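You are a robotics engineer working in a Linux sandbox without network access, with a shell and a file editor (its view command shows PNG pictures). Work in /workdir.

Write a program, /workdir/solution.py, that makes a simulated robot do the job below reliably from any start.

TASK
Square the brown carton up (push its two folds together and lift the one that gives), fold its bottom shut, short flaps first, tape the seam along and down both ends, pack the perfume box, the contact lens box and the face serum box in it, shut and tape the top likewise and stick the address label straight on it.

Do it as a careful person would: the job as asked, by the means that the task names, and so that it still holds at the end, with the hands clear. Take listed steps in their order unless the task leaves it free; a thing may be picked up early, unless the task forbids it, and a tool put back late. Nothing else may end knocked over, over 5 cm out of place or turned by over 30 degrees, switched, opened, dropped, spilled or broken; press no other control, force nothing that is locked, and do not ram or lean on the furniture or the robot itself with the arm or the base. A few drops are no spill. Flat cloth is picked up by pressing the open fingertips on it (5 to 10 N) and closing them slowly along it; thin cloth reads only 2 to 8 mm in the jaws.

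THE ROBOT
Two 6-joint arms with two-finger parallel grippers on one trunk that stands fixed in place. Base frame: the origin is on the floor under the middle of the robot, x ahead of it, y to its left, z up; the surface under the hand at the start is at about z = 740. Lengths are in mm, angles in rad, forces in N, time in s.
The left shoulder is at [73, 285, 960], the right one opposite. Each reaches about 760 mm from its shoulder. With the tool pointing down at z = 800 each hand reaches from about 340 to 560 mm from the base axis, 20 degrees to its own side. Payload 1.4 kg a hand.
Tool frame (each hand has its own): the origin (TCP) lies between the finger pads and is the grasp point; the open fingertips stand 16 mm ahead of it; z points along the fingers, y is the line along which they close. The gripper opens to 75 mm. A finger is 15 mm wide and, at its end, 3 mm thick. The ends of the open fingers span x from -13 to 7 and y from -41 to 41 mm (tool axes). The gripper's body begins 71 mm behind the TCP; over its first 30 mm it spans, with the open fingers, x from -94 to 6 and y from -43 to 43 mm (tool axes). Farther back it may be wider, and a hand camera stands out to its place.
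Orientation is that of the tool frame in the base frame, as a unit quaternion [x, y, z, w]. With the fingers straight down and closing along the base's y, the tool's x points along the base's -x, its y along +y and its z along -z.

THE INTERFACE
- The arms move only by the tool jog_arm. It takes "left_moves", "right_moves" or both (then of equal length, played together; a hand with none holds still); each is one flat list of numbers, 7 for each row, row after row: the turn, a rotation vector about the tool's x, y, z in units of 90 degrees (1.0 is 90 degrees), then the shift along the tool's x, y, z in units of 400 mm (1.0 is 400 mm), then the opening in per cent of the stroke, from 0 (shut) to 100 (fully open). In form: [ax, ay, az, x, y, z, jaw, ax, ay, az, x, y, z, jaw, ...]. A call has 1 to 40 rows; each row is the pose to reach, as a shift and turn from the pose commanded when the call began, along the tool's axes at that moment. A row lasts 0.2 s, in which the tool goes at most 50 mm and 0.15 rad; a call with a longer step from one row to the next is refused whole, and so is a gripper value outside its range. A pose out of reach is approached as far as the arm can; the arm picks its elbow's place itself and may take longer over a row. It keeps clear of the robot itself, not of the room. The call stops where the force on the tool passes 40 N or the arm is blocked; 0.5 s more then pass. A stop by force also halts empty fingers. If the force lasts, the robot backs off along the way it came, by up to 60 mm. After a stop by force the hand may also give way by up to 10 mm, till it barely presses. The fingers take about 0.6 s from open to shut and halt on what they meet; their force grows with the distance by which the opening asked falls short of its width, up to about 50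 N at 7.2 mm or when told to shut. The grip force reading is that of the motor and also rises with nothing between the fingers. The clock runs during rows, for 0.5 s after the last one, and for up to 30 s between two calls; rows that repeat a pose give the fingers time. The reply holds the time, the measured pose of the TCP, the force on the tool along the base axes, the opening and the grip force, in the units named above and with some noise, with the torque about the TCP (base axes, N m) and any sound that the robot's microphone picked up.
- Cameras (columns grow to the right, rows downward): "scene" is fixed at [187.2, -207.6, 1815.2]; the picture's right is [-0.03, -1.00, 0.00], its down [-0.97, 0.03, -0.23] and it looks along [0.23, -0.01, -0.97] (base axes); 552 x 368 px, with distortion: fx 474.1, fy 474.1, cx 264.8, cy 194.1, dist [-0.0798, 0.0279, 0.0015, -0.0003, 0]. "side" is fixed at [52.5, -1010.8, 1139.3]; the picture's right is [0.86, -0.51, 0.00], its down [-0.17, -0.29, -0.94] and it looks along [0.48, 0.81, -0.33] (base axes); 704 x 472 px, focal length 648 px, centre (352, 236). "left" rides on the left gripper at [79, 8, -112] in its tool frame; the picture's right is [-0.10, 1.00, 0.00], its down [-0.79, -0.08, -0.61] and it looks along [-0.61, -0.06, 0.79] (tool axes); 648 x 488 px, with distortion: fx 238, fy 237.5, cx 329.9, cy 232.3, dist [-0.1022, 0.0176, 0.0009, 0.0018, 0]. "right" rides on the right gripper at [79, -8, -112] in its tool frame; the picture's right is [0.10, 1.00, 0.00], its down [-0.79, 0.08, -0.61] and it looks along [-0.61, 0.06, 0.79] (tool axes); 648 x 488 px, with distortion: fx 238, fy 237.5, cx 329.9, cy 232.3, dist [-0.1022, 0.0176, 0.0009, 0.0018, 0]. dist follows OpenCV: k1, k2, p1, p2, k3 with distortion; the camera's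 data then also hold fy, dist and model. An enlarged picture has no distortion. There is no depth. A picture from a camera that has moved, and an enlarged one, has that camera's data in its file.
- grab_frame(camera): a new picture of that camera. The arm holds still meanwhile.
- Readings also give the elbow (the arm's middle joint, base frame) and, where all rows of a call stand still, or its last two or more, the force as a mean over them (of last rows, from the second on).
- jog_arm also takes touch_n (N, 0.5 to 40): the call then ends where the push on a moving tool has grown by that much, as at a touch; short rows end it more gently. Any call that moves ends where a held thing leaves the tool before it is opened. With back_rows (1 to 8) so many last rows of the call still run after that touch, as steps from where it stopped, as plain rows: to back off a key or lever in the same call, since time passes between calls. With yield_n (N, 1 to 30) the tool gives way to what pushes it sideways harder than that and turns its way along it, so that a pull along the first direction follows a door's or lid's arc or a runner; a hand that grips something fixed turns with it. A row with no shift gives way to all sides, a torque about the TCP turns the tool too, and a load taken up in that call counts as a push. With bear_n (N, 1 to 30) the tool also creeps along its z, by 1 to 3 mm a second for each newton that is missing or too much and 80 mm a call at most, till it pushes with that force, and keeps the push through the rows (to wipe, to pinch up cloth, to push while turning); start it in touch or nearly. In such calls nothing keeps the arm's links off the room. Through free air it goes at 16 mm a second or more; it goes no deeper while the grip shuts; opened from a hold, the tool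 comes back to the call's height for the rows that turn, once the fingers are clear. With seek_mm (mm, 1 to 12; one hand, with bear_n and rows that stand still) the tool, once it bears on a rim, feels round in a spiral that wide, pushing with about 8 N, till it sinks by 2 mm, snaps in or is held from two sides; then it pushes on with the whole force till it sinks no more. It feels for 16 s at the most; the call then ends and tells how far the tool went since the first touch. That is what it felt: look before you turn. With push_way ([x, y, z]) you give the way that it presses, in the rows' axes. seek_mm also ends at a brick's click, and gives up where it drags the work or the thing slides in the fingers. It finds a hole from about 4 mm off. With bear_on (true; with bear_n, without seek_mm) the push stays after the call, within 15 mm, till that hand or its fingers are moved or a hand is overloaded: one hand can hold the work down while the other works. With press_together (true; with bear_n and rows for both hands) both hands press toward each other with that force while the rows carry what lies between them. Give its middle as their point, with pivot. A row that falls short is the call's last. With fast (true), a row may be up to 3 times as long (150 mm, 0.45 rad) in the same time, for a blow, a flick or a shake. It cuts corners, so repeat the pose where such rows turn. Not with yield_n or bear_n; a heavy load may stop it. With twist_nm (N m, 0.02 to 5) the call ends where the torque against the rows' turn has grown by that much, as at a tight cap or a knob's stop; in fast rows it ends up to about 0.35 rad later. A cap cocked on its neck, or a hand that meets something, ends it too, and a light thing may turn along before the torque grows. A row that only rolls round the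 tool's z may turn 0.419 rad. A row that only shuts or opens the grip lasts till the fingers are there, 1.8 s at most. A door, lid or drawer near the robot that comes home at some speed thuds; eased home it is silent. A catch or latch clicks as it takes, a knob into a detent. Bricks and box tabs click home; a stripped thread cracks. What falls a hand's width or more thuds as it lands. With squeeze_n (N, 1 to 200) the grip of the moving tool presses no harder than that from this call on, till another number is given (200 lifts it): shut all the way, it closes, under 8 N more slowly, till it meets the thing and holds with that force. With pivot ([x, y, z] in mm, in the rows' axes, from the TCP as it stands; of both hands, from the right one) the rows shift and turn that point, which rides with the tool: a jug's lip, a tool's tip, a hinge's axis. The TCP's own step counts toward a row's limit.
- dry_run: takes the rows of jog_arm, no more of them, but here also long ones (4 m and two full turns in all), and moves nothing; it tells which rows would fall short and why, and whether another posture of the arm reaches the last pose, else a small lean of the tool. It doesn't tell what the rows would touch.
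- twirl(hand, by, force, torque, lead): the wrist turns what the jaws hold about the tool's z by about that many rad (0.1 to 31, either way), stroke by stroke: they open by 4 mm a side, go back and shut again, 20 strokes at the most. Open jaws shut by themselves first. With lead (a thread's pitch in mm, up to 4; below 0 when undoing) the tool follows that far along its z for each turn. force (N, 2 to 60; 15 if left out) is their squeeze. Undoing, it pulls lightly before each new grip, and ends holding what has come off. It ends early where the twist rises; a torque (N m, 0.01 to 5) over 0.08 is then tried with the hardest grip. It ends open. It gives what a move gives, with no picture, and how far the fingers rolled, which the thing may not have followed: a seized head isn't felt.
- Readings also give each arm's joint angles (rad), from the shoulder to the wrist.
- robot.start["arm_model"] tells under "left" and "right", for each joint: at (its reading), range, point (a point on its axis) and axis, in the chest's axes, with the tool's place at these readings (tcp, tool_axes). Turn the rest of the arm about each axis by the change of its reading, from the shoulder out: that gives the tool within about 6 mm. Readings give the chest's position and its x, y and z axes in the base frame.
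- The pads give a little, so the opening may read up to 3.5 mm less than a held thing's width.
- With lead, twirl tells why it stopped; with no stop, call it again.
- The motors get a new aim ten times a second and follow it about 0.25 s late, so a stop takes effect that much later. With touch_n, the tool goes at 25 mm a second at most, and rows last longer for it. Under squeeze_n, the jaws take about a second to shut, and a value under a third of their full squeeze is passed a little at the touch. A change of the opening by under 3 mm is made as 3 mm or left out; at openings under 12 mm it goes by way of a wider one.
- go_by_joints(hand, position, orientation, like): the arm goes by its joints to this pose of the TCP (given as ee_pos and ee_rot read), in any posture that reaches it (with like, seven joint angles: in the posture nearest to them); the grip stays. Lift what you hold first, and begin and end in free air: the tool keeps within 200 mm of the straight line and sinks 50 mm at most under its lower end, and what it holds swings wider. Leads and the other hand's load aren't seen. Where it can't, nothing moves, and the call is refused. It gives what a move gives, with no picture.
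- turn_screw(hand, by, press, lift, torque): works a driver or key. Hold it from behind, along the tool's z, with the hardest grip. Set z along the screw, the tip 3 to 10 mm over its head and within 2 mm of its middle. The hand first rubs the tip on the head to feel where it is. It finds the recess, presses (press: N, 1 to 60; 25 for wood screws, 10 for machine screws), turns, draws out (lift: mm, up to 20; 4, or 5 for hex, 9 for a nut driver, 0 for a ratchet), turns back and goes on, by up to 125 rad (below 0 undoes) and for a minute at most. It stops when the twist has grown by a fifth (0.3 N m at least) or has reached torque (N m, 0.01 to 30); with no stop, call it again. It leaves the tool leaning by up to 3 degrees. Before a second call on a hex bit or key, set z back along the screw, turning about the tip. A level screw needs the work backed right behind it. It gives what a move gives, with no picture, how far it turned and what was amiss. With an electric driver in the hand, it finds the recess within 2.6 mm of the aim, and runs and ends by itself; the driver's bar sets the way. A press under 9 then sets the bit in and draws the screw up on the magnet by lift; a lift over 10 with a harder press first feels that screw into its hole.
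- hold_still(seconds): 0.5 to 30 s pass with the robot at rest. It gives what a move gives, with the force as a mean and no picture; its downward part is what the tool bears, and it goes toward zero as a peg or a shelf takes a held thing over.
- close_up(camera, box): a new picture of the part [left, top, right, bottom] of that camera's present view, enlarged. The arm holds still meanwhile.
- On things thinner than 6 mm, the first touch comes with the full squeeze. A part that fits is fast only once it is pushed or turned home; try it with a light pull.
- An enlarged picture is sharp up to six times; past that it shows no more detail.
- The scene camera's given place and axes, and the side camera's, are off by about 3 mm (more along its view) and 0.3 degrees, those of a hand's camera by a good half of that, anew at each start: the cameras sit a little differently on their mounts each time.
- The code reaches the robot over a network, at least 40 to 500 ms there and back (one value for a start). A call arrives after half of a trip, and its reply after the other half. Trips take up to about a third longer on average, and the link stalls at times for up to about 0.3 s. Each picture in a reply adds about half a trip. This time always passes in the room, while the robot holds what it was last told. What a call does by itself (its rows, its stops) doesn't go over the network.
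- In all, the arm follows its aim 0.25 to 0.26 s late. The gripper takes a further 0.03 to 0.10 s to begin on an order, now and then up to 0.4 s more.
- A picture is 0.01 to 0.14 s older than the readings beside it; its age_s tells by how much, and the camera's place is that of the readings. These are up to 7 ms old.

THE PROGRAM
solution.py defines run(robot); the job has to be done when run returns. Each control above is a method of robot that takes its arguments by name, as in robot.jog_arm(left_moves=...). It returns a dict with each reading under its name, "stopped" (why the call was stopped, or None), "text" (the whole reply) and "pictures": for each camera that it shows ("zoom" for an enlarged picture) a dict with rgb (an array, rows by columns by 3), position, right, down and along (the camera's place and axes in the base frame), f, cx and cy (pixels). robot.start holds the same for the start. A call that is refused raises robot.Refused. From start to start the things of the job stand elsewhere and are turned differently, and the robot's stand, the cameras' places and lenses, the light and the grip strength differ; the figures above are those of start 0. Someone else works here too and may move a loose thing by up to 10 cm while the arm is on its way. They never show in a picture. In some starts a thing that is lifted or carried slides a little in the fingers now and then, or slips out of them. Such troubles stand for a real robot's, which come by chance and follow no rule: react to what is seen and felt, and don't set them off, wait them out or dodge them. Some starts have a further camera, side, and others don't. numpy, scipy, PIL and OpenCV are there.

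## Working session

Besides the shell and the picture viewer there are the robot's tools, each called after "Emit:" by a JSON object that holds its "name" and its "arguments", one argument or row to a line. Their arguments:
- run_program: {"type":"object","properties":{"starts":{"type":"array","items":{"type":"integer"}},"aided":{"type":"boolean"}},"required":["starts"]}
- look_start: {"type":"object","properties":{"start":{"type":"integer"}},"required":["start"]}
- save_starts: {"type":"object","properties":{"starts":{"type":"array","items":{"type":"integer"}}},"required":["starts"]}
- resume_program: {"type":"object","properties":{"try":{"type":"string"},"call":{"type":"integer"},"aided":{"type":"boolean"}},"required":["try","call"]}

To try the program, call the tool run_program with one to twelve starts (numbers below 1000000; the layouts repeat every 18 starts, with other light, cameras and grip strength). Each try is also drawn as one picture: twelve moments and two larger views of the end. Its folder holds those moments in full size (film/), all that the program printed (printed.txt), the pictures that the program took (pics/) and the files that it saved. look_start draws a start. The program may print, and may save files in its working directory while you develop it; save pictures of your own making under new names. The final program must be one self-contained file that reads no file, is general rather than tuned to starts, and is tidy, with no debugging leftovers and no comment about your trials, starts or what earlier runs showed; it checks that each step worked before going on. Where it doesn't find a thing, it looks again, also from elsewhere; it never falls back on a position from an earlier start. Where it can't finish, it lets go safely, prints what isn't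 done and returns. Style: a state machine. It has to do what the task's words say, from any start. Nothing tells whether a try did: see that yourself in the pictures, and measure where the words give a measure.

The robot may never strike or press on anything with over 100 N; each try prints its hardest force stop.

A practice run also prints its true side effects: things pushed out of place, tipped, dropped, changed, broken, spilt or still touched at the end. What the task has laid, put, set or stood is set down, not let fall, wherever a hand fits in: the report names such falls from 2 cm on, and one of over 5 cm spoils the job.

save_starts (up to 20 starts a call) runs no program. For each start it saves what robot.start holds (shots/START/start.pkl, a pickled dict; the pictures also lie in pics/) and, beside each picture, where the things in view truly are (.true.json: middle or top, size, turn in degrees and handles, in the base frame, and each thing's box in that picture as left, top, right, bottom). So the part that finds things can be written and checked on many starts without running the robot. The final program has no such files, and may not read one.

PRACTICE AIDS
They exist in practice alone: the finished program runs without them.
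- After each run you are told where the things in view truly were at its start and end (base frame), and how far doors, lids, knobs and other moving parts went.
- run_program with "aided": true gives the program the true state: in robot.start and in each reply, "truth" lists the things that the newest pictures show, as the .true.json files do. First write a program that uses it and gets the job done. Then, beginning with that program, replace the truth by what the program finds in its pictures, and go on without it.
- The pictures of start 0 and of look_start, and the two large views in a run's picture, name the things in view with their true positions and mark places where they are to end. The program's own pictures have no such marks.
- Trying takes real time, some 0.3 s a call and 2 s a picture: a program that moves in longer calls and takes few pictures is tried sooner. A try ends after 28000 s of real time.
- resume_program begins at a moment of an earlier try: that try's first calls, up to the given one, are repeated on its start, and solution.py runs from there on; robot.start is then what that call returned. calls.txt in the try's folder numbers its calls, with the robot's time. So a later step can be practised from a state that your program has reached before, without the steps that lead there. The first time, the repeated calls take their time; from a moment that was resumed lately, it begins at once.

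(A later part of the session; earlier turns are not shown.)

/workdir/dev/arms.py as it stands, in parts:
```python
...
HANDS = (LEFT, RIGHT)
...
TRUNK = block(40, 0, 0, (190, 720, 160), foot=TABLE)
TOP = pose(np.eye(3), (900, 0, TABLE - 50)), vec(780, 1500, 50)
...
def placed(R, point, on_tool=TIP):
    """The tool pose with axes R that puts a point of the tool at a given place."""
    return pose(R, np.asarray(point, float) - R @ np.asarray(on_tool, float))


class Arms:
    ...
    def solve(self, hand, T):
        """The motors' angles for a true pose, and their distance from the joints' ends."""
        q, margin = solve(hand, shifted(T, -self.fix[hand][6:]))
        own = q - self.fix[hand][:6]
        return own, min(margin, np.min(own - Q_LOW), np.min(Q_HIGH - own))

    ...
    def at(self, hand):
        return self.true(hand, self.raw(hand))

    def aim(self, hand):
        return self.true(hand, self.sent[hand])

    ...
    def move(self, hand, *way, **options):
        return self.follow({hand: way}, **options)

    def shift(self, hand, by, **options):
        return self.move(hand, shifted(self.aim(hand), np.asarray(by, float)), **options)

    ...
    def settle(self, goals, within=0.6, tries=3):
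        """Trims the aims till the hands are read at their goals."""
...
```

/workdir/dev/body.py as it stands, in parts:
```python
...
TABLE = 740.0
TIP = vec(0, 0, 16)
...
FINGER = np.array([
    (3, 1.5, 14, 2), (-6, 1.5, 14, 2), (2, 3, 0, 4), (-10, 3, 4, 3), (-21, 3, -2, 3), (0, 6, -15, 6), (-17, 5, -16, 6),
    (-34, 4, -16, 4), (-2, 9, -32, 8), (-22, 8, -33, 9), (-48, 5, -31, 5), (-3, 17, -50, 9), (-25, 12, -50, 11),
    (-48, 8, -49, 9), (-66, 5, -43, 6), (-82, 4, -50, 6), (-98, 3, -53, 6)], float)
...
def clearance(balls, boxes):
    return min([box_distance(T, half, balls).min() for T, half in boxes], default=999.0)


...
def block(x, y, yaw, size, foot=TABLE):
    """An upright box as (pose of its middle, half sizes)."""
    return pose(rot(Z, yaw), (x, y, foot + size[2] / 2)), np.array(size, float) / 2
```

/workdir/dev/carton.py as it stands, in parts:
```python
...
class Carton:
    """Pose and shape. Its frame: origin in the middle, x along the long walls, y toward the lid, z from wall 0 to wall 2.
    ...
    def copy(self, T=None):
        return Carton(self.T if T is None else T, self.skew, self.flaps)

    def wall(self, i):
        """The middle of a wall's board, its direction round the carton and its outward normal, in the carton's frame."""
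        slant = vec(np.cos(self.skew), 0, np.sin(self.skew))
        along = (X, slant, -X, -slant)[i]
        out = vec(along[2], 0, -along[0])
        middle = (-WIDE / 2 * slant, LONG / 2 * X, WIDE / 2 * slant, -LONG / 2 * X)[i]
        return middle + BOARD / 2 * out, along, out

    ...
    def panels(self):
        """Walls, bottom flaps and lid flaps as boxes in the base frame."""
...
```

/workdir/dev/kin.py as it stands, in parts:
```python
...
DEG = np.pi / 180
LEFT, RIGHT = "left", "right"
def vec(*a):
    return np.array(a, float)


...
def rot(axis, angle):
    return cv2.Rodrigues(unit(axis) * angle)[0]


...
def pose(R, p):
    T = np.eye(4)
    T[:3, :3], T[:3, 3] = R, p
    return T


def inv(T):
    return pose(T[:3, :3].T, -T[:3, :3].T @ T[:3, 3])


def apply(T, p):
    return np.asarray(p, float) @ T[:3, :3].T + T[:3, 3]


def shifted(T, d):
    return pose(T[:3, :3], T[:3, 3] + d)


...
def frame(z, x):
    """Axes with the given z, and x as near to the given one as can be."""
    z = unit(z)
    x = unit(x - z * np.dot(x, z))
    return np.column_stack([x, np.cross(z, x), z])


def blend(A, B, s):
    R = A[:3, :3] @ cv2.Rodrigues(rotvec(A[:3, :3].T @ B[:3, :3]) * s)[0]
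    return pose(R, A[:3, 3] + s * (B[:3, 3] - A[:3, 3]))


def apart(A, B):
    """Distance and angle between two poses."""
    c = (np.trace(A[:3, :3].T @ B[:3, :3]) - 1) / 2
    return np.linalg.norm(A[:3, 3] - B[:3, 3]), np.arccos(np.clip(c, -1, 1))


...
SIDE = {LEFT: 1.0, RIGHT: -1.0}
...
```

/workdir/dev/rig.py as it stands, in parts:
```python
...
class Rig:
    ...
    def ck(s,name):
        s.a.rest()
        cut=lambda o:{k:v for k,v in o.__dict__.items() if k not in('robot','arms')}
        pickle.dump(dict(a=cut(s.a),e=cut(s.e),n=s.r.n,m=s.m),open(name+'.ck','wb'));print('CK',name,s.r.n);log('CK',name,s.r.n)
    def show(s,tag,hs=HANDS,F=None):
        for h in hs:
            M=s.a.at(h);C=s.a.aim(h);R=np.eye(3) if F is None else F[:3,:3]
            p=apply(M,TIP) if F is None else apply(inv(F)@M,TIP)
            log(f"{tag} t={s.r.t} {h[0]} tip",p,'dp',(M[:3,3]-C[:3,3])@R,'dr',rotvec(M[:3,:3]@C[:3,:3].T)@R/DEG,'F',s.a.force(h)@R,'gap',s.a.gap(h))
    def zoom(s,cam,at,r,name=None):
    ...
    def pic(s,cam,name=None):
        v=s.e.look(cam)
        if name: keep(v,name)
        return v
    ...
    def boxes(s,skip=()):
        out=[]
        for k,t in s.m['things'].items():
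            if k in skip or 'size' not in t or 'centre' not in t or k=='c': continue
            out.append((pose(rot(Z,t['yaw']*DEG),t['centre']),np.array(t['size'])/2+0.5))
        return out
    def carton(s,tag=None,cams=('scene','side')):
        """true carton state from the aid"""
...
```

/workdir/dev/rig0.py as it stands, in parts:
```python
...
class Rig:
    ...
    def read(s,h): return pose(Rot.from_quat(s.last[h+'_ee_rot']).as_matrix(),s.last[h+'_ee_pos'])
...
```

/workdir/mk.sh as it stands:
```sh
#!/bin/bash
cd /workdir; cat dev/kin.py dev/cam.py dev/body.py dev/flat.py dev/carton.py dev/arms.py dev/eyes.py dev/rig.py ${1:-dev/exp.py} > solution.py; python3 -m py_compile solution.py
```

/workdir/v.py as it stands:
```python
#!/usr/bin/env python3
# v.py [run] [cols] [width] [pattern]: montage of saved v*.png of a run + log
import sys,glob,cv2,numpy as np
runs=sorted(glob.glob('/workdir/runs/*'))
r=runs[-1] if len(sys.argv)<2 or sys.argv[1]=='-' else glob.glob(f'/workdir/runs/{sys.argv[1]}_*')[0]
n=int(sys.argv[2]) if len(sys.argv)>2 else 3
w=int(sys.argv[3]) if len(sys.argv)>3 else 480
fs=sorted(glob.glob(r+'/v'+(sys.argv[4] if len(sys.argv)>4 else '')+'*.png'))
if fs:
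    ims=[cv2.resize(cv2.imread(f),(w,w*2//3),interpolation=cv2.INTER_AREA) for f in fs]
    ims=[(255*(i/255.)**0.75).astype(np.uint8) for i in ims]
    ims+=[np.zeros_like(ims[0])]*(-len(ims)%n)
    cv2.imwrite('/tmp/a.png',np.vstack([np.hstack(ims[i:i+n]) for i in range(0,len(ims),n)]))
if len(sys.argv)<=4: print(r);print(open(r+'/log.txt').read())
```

```bash
cd /workdir && cat > dev/moves.py <<'E'

# ---------------------------------------------------------------- choosing postures

def score(arms, hand, steps, gap, enough=25.0, beat=-np.inf):
    """The least of reach margin (in half degrees) and clearance (mm) over steps: (pose, boxes to avoid, boxes the tip may touch)."""
    worst = enough
    for T, _, _ in steps:
        worst = min(worst, arms.solve(hand, T)[1] / DEG * 2)
        if worst <= beat:
            return worst
    for T, avoid, touch in steps:
        balls = arms.balls(hand, T, gap)
        depth = (balls[:, :3] - T[:3, 3]) @ T[:3, 2] + balls[:, 3]
        hind = balls[(depth < -12) | (np.arange(len(balls)) >= 2 * len(FINGER))]
        worst = min(worst, clearance(balls, avoid + [TRUNK]), clearance(hind, touch + [TOP]))
        if worst <= beat:
            break
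    return worst


def best(arms, hand, options, steps, gap, enough=25.0):
    """The first option whose steps have enough room, else the one with most."""
    top, chosen = -np.inf, None
    for option in options:
        value = score(arms, hand, steps(option), gap, enough, top)
        if value > top:
            top, chosen = value, option
        if top >= enough:
            break
    return chosen, top
E
sed -i 's#dev/eyes.py dev/rig.py#dev/eyes.py dev/moves.py dev/rig.py#' mk.sh; echo "exec(open('/workdir/dev/moves.py').read())" >> dev/off.py
cat > dev/x_flip.py <<'E'
def flip(g,K,goal,boxes,squeeze=7.,lift=60.):
    a=g.a
    S=np.linspace(0,1,9)
    def carried(s):
        T=blend(K.T,goal,s);low=min((B[2,3]-np.abs(B[2,:3])@h) for B,h in K.copy(T).panels())
        return shifted(T,Z*(TABLE-low+22*min(1,4*s,4*(1-s))))
    Ts=[carried(s) for s in S];Ks=[K.copy(T).panels() for T in Ts]
    side={h:np.sign(K.T[1,0])*SIDE[h] for h in HANDS}
    def rel(h,beta,e,sx,out):
        n=-side[h]*X;ev=vec(0,np.cos(e*DEG),np.sin(e*DEG));z=n*np.cos(beta*DEG)+ev*np.sin(beta*DEG)
        R=frame(z,ev*sx);c=vec(5 if R[:,0]@n>0 else -8,0,16)
        return placed(R,K.wall(1 if side[h]>0 else 3)[0]-n*(1.8+out),c)
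    def path(h,o,out):
        H=rel(h,*o,out)
        if h==LEFT: return [T@H for T in Ts]
        c=apply(inv(H),K.wall(1 if side[h]>0 else 3)[0]+side[h]*X*(1.8+out))
        R0=Ts[0][:3,:3]
        return [placed(between(R0[:,0],T[:3,0])@R0@H[:3,:3],apply(T@H,c),c) for T in Ts]
    opts=[(b,e,sx) for b in(30,20,40,50) for e in range(0,360,10) for sx in(1,-1)]
    ch={}
    for h,gap in((LEFT,60),(RIGHT,0)):
        ch[h],v=best(a,h,opts,lambda o:[(T,boxes,P) for T,P in zip(path(h,o,0),Ks)],gap,22);log('flip',h,ch[h],round(v,1))
        a.travel(h,path(h,ch[h],30)[0],boxes+K.panels(),jaws={h:gap/.75})
    pre={h:path(h,ch[h],6)[0] for h in HANDS};a.follow({h:[pre[h]] for h in HANDS},speed=60);a.settle(pre)
    a.follow({h:path(h,ch[h],-squeeze)[:1] for h in HANDS},speed=25);g.show('squeezed')
    a.follow({h:path(h,ch[h],-squeeze)[1:5] for h in HANDS},speed=80,spin=.4);g.show('mid');g.pic('side','mid')
    a.follow({h:path(h,ch[h],-squeeze)[5:] for h in HANDS},speed=80,spin=.4);g.show('down');g.carton('down')
    a.follow({h:path(h,ch[h],35)[-1:] for h in HANDS},speed=30)
    return g.carton('flipped')
def between(p,q):
    c=np.cross(p,q);s=np.linalg.norm(c)
    return np.eye(3) if s<1e-6 else rot(c,np.arctan2(s,p@q))
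def standing(x,y,yaw,up,xsign=-1):
    ux=rot(Z,yaw*DEG)@(xsign*Y);return pose(np.column_stack([ux,up*Z,np.cross(ux,up*Z)]),(x,y,TABLE+127))
E
cat > dev/exp0.py <<'E'
def run(robot):
    g=Rig(robot,('016','e'))
    a=g.a;C=g.m['C'];h=RIGHT;u=C[:3,0]
    K=g.carton('start')
    a.shift(h,-3*Z,speed=20)
    a.move(LEFT,shifted(a.at(LEFT),-15*u+6*Z),shifted(a.at(LEFT),-70*u+30*Z),shifted(a.at(LEFT),-160*u+220*Z))
    def arc(th0,th1,T0,press):
        return [shifted(T0,(150-press)*(np.cos(t)*u+np.sin(t)*Z)-150*(np.cos(th0)*u+np.sin(th0)*Z)) for t in np.linspace(th0,th1,12)[1:]]
    T0=a.aim(h);th0=K.skew
    a.move(h,*arc(th0,150*DEG,T0,0),speed=50)
    K=g.carton('held');g.show('held',[h],C);g.pic('side','150')
    back=arc(th0,150*DEG,T0,0)[::-1]
    for T in back[1::2]:
        a.move(h,T,speed=50);K=g.carton('back');g.show('  ',[h],C)
    a.shift(h,40*Z,speed=30);K=g.carton('free');g.ck('f')
    if abs(K.skew/DEG-90)>15: return
    K=flip(g,K,standing(370,-120,0,-1),g.boxes());g.pic('side','S');g.ck('g')
E
cat dev/x_flip.py dev/exp0.py > dev/exp.py; ./mk.sh
cat > /tmp/k2.py <<'E'
exec(open('/workdir/dev/off.py').read());exec(open('/workdir/dev/x_flip.py').read())
import time
class A(Arms):
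    def __init__(s): s.fix={h:np.zeros(9) for h in HANDS};s.load={h:None for h in HANDS}
    def travel(s,*a,**k): pass
    def follow(s,*a,**k): raise SystemExit
class G: a=A()
log=print
for x0,x1 in((337,370),(400,370),(430,400),(350,330)):
  t=time.time()
  try: flip(G,Carton(pose(rot(Z,-85*DEG),(x0,-116,818.6))),standing(x1,-120,0,-1),[block(565,85,0,(120,120,75)),block(456,-495,.38,(307,125,58))])
  except SystemExit: print(time.time()-t)
E
python3 /tmp/k2.py
```

```text
flip left (20, 300, 1) 17.0
flip right (30, 300, -1) 22
0.1519455909729004
flip left (20, 310, 1) 17.2
flip right (40, 260, -1) 22
0.2048342227935791
flip left (20, 310, 1) 17.2
flip right (30, 330, -1) 22
0.1535027027130127
flip left (20, 300, 1) 17.2
flip right (40, 260, -1) 22
0.21726012229919434
```

Emit:
{"name": "resume_program", "arguments": {
  "try": "016_start8",
  "call": 128,
  "aided": true
}}

```text
start 8: the program ran to its end; ended at 175 s after 44 calls; force stops 0; side effects: lp carton left is still touched; lp carton left top is still touched; lp carton back top is still touched; picture: runs/018_start8/film.png
truly, at the start (base frame, mm): brown carton middle [340.0, -108.0, 742.0], turned -79.0 degrees; perfume box middle [357.0, 194.0, 758.0], turned 119.0 degrees; brown carton inside top [296.0, -117.0, 818.0], turned -79.0 degrees; contact lens box middle [272.0, 184.0, 753.0], turned 95.0 degrees; face serum box middle [526.0, 264.0, 757.0], turned -100.0 degrees; address label middle [535.0, 101.0, 815.0], turned -118.0 degrees; brown carton left wall middle [334.0, -79.0, 748.0], turned to 2.0 degrees (shut 90.0, open 0.0); brown carton left bottom flap middle [251.0, -96.0, 748.0], turned to 0.0 degrees (shut 90.0, open 0.0); brown carton front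 bottom flap middle [253.0, -126.0, 742.0], turned to 0.0 degrees (shut 90.0, open 0.0); brown carton left top flap middle [417.0, -62.0, 748.0], turned to 0.0 degrees (shut 90.0, open 0.0); brown carton back wall middle [370.0, -255.0, 751.0], turned to 178.0 degrees (shut 90.0, open 0.0); brown carton front top flap middle [427.0, -91.0, 742.0], turned to 0.0 degrees (shut 90.0, open 0.0); brown carton back bottom flap middle [283.0, -273.0, 751.0], turned to 0.0 degrees (shut 90.0, open 0.0); brown carton right wall middle [376.0, -285.0, 744.0], turned to 2.0 degrees (shut 90.0, open 0.0); brown carton right bottom flap middle [293.0, -302.0, 744.0], turned to -0.0 degrees (shut 90.0, open 0.0); brown carton back top flap middle [457.0, -238.0, 751.0], turned to 0.0 degrees (shut 90.0, open 0.0)
truly, at the end (base frame, mm): brown carton middle [326.0, -100.0, 744.0], turned -86.0 degrees; perfume box middle [357.0, 194.0, 758.0], turned 119.0 degrees; contact lens box middle [272.0, 184.0, 753.0], turned 95.0 degrees; face serum box middle [526.0, 264.0, 757.0], turned -100.0 degrees; address label middle [535.0, 101.0, 815.0], turned -118.0 degrees; brown carton right wall middle [338.0, -209.0, 821.0], turned to 88.1 degrees (shut 90.0, open 0.0); brown carton right top flap middle [422.0, -203.0, 817.0], turned to -0.0 degrees (shut 90.0, open 0.0); brown carton left top flap middle [407.0, 11.0, 817.0], turned to -1.4 degrees (shut 90.0, open 0.0); brown carton left wall middle [323.0, 5.0, 821.0], turned to 88.1 degrees (shut 90.0, open 0.0); brown carton back top flap middle [422.0, -98.0, 892.0], turned to 1.5 degrees (shut 90.0, open 0.0); brown carton back wall middle [334.0, -104.0, 898.0], turned to 91.9 degrees (shut 90.0, open 0.0); brown carton right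 bottom flap middle [253.0, -215.0, 825.0], turned to -0.0 degrees (shut 90.0, open 0.0); brown carton left bottom flap middle [238.0, -1.0, 825.0], turned to 0.0 degrees (shut 90.0, open 0.0); brown carton back bottom flap middle [245.0, -110.0, 902.0], turned to 0.0 degrees (shut 90.0, open 0.0); brown carton front top flap middle [415.0, -94.0, 742.0], turned to 2.7 degrees (shut 90.0, open 0.0); brown carton front bottom flap middle [238.0, -106.0, 749.0], turned to 0.5 degrees (shut 90.0, open 0.0)
truly, parts that move: brown carton left wall turns from 90 (shut) to 0 (open) degrees: 2 at the start, 2 to 135 on the way, 88.1 at the end; brown carton left bottom flap turns from 90 (shut) to 0 (open) degrees: 0 at the start, 0 to 0 on the way, 0 at the end; brown carton front bottom flap turns from 90 (shut) to 0 (open) degrees: 0 at the start, 0 to 0.5 on the way, 0.5 at the end; brown carton left top flap turns from 90 (shut) to 0 (open) degrees: 0 at the start, -1.4 to 0 on the way, -1.4 at the end; brown carton back wall turns from 90 (shut) to 0 (open) degrees: 178 at the start, 45 to 178 on the way, 91.9 at the end; brown carton front top flap turns from 90 (shut) to 0 (open) degrees: 0 at the start, 0 to 2.7 on the way, 2.7 at the end; brown carton back bottom flap turns from 90 (shut) to 0 (open) degrees: 0 at the start, 0 to 0 on the way, 0 at the end; brown carton right wall turns from 90 (shut) to 0 (open) degrees: 2 at the start, 2 to 135 on the way, 88.1 at the end
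CK f 155
CK g 172
```

```bash
cd /workdir && ./v.py - 3 480
```

```text
/workdir/runs/018_start8
start t=0 at [ 337.3 -116.5  820. ] x [ 17 -99  -1] y [99 17  0] skew 92 B [0 0 0 0] L [0 0 0 0] e1 
held t=137.3 at [320.5 -22.8 796.5] x [ 12 -99   0] y [99 12  0] skew 135 B [0 0 0 0] L [0 0 0 0] e1 lt
held t=137.3 r tip [-37.2 -30.5 111. ] dp [-19.5  -2.8  28.4] dr [-2.2  9.9 -0.3] F [ 9.9 -0.5 25.1] gap 0.0
back t=138.9 at [320.4 -27.8 796.5] x [ 12 -99   0] y [99 12  0] skew 135 B [0 0 0 0] L [0 0 0 0] e0 lt
   t=138.9 r tip [-29.4 -29.  113.4] dp [-19.4  -1.3  19.5] dr [-1.4  8.3  0.1] F [-3.3  2.1  6.5] gap 0.0
back t=140.7 at [323.  -59.9 797.5] x [ 19 -98   0] y [98 19  0] skew 134 B [0 0 0 0] L [0 0 0 0] e1 lt
   t=140.7 r tip [  4.5 -28.7 116.9] dp [-4.7 -1.3  3.3] dr [-0.7  2.  -0.2] F [-1.2 -0.1 -2.1] gap 0.0
back t=142.4 at [325.5 -71.2 805.3] x [ 20 -98   0] y [98 20  0] skew 124 B [0 0 0 0] L [0 0 0 0] e1 
   t=142.4 r tip [ 26.8 -28.5 132.5] dp [-4.  -1.1  1.7] dr [-0.5  1.3 -0.5] F [-1.9  0.1 -0.5] gap 0.0
back t=144.2 at [328.  -83.8 812.5] x [ 19 -98   0] y [98 19  0] skew 113 B [0 0 0 0] L [0 0 0 0] e1 
   t=144.2 r tip [ 52.7 -26.9 146.2] dp [-2.4  0.4  2.3] dr [-0.2  1.1 -0.5] F [-1.5 -3.2  0.1] gap 0.0
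back t=146.0 at [330.5 -96.5 816.7] x [ 19 -98   0] y [98 19  0] skew 103 B [0 0 0 0] L [0 0 0 0] e1 
   t=146.0 r tip [ 78.2 -27.1 153.9] dp [-3.1  0.1  1.7] dr [ 0.1  0.8 -0.5] F [-2.4 -3.6  0.1] gap 0.0
free t=148.5 at [ 334.3 -115.2  818.6] x [ 20 -98   0] y [98 20  0] skew 88 B [0 0 0 0] L [0 0 0 0] e1 
CK f 155
flip left (30, 300, 1) 11.2
flip right (40, 270, -1) 22
squeezed t=164.4 l tip [317.   -3.6 806.2] dp [-0.2  7.1 -6.3] dr [1.8 0.8 0.9] F [-1.7  6.7  2.8] gap 59.4
squeezed t=164.4 r tip [ 355.9 -221.   810.5] dp [ 1.1 -2.7 -3.9] dr [-1.  -0.8  0.6] F [ 1.5 -4.9 -0.9] gap 0.0
mid t=167.4 l tip [341.6 -11.5 909.4] dp [1.4 1.  0.1] dr [ 0.  -0.4  0. ] F [-4.6  1.6 -0.8] gap 59.4
mid t=167.4 r tip [ 361.7 -222.7  900.7] dp [-0.7 -0.9 -2.5] dr [-0.5 -0.6  0.5] F [ 4.5 -1.3 -1. ] gap 0.0
down t=170.5 l tip [364.9 -15.3 914.2] dp [ 0.2 -0.1 47.7] dr [-5.4 11.7  4.8] F [-2.6 12.9 21.8] gap 57.4
down t=170.5 r tip [ 367.5 -220.4  898.1] dp [-2.7  3.  32.8] dr [ 8.4  2.5 -3.1] F [ -6.1 -29.6  25.2] gap 0.0
down t=170.5 at [ 329.1 -111.3  819. ] x [   7 -100    0] y [100   7  -3] skew 81 B [0 0 0 0] L [2 0 7 0] e1 
flipped t=173.3 at [ 330.1 -102.1  821. ] x [   7 -100    0] y [100   7  -5] skew 88 B [0 0 0 0] L [ 3  0  2 -1] e1 
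CK g 172
```

View /tmp/a.png

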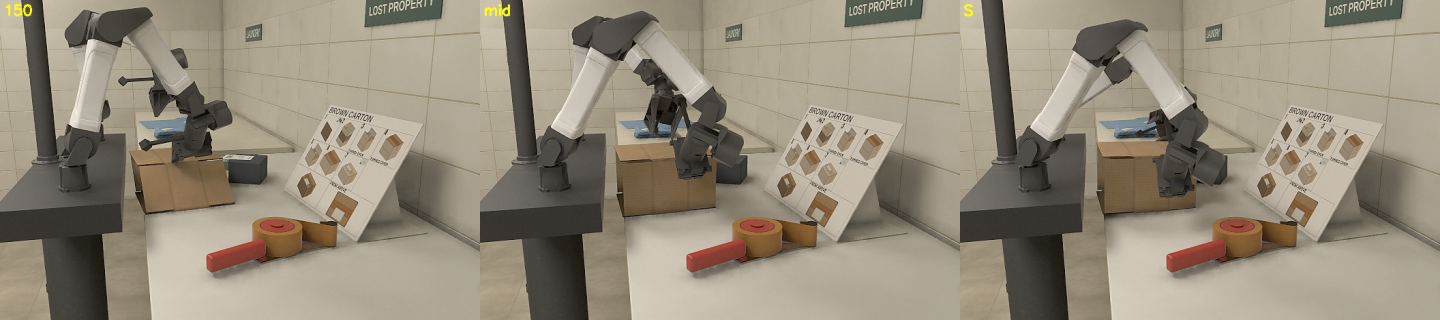

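```bash
cd /workdir
python3 - <<'E'
s=open('/workdir/dev/x_flip.py').read()
i=s.index("    a.follow({h:path(h,ch[h],-squeeze)[1:5]");j=s.index("    a.follow({h:path(h,ch[h],35)")
s=s[:i]+'''    g.zoom(LEFT,apply(a.at(LEFT),TIP),70,'l');g.zoom('scene',K.T[:3,3],170,'s')
    for i in range(1,9):
        a.follow({h:path(h,ch[h],-squeeze)[i:i+1] for h in HANDS},speed=50,spin=.3)
        if i<4: g.show(str(i));g.zoom(LEFT,apply(a.at(LEFT),TIP),70,'l');g.zoom('side',Ts[i][:3,3],130,'s')
        N=g.carton(str(i))
        if apart(N.T,Ts[i])[0]>25: raise SystemExit
'''+s[j:]
open('/workdir/dev/x_flip.py','w').write(s)
E
cat > dev/exp0.py <<'E'
def run(robot):
    g=Rig(robot,('018','f'));K=g.carton('start')
    K=flip(g,K,standing(370,-120,0,-1),g.boxes());g.pic('side','S');g.ck('g')
E
cat dev/x_flip.py dev/exp0.py > dev/exp.py; ./mk.sh
```

```text
(no output)
```

Emit:
{"name": "resume_program", "arguments": {
  "try": "018_start8",
  "call": 155,
  "aided": true
}}

```text
start 8: the program ran to its end; ended at 168 s after 16 calls; force stops 0; side effects: lp carton right is still touched; lp carton left is still touched; picture: runs/019_start8/film.png
truly, at the start (base frame, mm): brown carton middle [340.0, -108.0, 742.0], turned -79.0 degrees; perfume box middle [357.0, 194.0, 758.0], turned 119.0 degrees; brown carton inside top [296.0, -117.0, 818.0], turned -79.0 degrees; contact lens box middle [272.0, 184.0, 753.0], turned 95.0 degrees; face serum box middle [526.0, 264.0, 757.0], turned -100.0 degrees; address label middle [535.0, 101.0, 815.0], turned -118.0 degrees; brown carton left wall middle [334.0, -79.0, 748.0], turned to 2.0 degrees (shut 90.0, open 0.0); brown carton left bottom flap middle [251.0, -96.0, 748.0], turned to 0.0 degrees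 (shut 90.0, open 0.0); brown carton front bottom flap middle [253.0, -126.0, 742.0], turned to 0.0 degrees (shut 90.0, open 0.0); brown carton left top flap middle [417.0, -62.0, 748.0], turned to 0.0 degrees (shut 90.0, open 0.0); brown carton back wall middle [370.0, -255.0, 751.0], turned to 178.0 degrees (shut 90.0, open 0.0); brown carton front top flap middle [427.0, -91.0, 742.0], turned to 0.0 degrees (shut 90.0, open 0.0); brown carton back bottom flap middle [283.0, -273.0, 751.0], turned to 0.0 degrees (shut 90.0, open 0.0); brown carton right wall middle [376.0, -285.0, 744.0], turned to 2.0 degrees (shut 90.0, open 0.0); brown carton right bottom flap middle [293.0, -302.0, 744.0], turned to -0.0 degrees (shut 90.0, open 0.0); brown carton back top flap middle [457.0, -238.0, 751.0], turned to 0.0 degrees (shut 90.0, open 0.0)
truly, at the end (base frame, mm): brown carton middle [333.0, -107.0, 742.0], turned -79.0 degrees; perfume box middle [357.0, 194.0, 758.0], turned 119.0 degrees; contact lens box middle [272.0, 184.0, 753.0], turned 95.0 degrees; face serum box middle [526.0, 264.0, 757.0], turned -100.0 degrees; address label middle [535.0, 101.0, 815.0], turned -118.0 degrees; brown carton left wall middle [313.0, -5.0, 819.0], turned to 87.9 degrees (shut 90.0, open 0.0); brown carton right wall middle [353.0, -215.0, 819.0], turned to 87.9 degrees (shut 90.0, open 0.0); brown carton left top flap middle [396.0, 11.0, 819.0], turned to 0.0 degrees (shut 90.0, open 0.0); brown carton right top flap middle [436.0, -199.0, 818.0], turned to -0.0 degrees (shut 90.0, open 0.0); brown carton right bottom flap middle [270.0, -231.0, 818.0], turned to -0.0 degrees (shut 90.0, open 0.0); brown carton left bottom flap middle [230.0, -21.0, 819.0], turned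 to 0.0 degrees (shut 90.0, open 0.0); brown carton back wall middle [334.0, -112.0, 895.0], turned to 92.1 degrees (shut 90.0, open 0.0); brown carton back top flap middle [421.0, -96.0, 895.0], turned to 0.0 degrees (shut 90.0, open 0.0); brown carton back bottom flap middle [246.0, -129.0, 895.0], turned to 0.0 degrees (shut 90.0, open 0.0); brown carton front top flap middle [420.0, -91.0, 742.0], turned to 0.0 degrees (shut 90.0, open 0.0); brown carton front bottom flap middle [245.0, -124.0, 742.0], turned to 0.5 degrees (shut 90.0, open 0.0)
truly, parts that move: brown carton left wall turns from 90 (shut) to 0 (open) degrees: 2 at the start, 2 to 135 on the way, 87.9 at the end; brown carton left bottom flap turns from 90 (shut) to 0 (open) degrees: 0 at the start, 0 to 0 on the way, 0 at the end; brown carton front bottom flap turns from 90 (shut) to 0 (open) degrees: 0 at the start, 0 to 0.5 on the way, 0.5 at the end; brown carton left top flap turns from 90 (shut) to 0 (open) degrees: 0 at the start, 0 to 0 on the way, 0 at the end; brown carton back wall turns from 90 (shut) to 0 (open) degrees: 178 at the start, 45 to 178 on the way, 92.1 at the end; brown carton front top flap turns from 90 (shut) to 0 (open) degrees: 0 at the start, 0 to 0 on the way, 0 at the end; brown carton back bottom flap turns from 90 (shut) to 0 (open) degrees: 0 at the start, 0 to 0 on the way, 0 at the end; brown carton right wall turns from 90 (shut) to 0 (open) degrees: 2 at the start, 2 to 135 on the way, 87.9 at the end
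```

```bash
cd /workdir && ./v.py - 4 400
```

```text
/workdir/runs/019_start8
start t=0 at [ 334.3 -115.2  818.6] x [ 20 -98   0] y [98 20  0] skew 88 B [0 0 0 0] L [0 0 0 0] e1 
flip left (30, 300, 1) 11.2
flip right (40, 270, -1) 22
squeezed t=164.8 l tip [317.2  -3.5 807.3] dp [-0.1  7.2 -5.2] dr [1.6 0.6 1.1] F [-2.3  7.9  3.4] gap 59.4
squeezed t=164.8 r tip [ 356.6 -220.9  811.5] dp [ 1.7 -2.8 -3. ] dr [-0.7 -1.   0.1] F [ 4.  -6.8 -2.7] gap 0.0
1 t=166.8 l tip [322.3  -3.5 841.3] dp [-0.5  7.4 -8.2] dr [2.3 0.8 1.5] F [-3.9  4.8  0. ] gap 59.4
1 t=166.8 r tip [ 358.  -222.2  844.2] dp [ 1.  -2.9 -4.3] dr [-1.7 -0.8  0.8] F [ 0.7 -2.9 -3.3] gap 0.0
1 t=166.8 at [ 333.  -109.9  818.6] x [ 19 -98   0] y [98 19  0] skew 88 B [0 0 0 0] L [0 0 0 0] e1 
```

View /tmp/a.png

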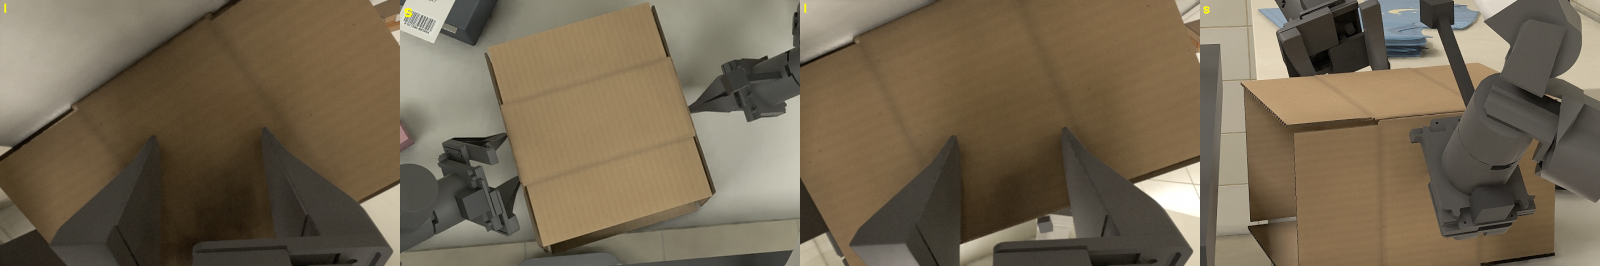

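```bash
cd /workdir; ls; ls dev runs; cat mk.sh
```

```text
__pycache__
dev
mk.sh
pics
runs
shots
solution.py
start0
v.py
dev:
arms.py
body.py
cam.py
carton.py
exp.py
exp0.py
eyes.py
flat.py
kin.py
moves.py
off.py
rig.py
rig0.py
x_flip.py

runs:
002_start3
003_start2
004_start7
005_start7
006_start7
007_start7
008_start7
009_start11
010_start15
010_start3
011_start3
012_start8
013_start8
014_start8
015_start8
016_start8
017_start8
018_start8
019_start8
#!/bin/bash
cd /workdir; cat dev/kin.py dev/cam.py dev/body.py dev/flat.py dev/carton.py dev/arms.py dev/eyes.py dev/moves.py dev/rig.py ${1:-dev/exp.py} > solution.py; python3 -m py_compile solution.py
```

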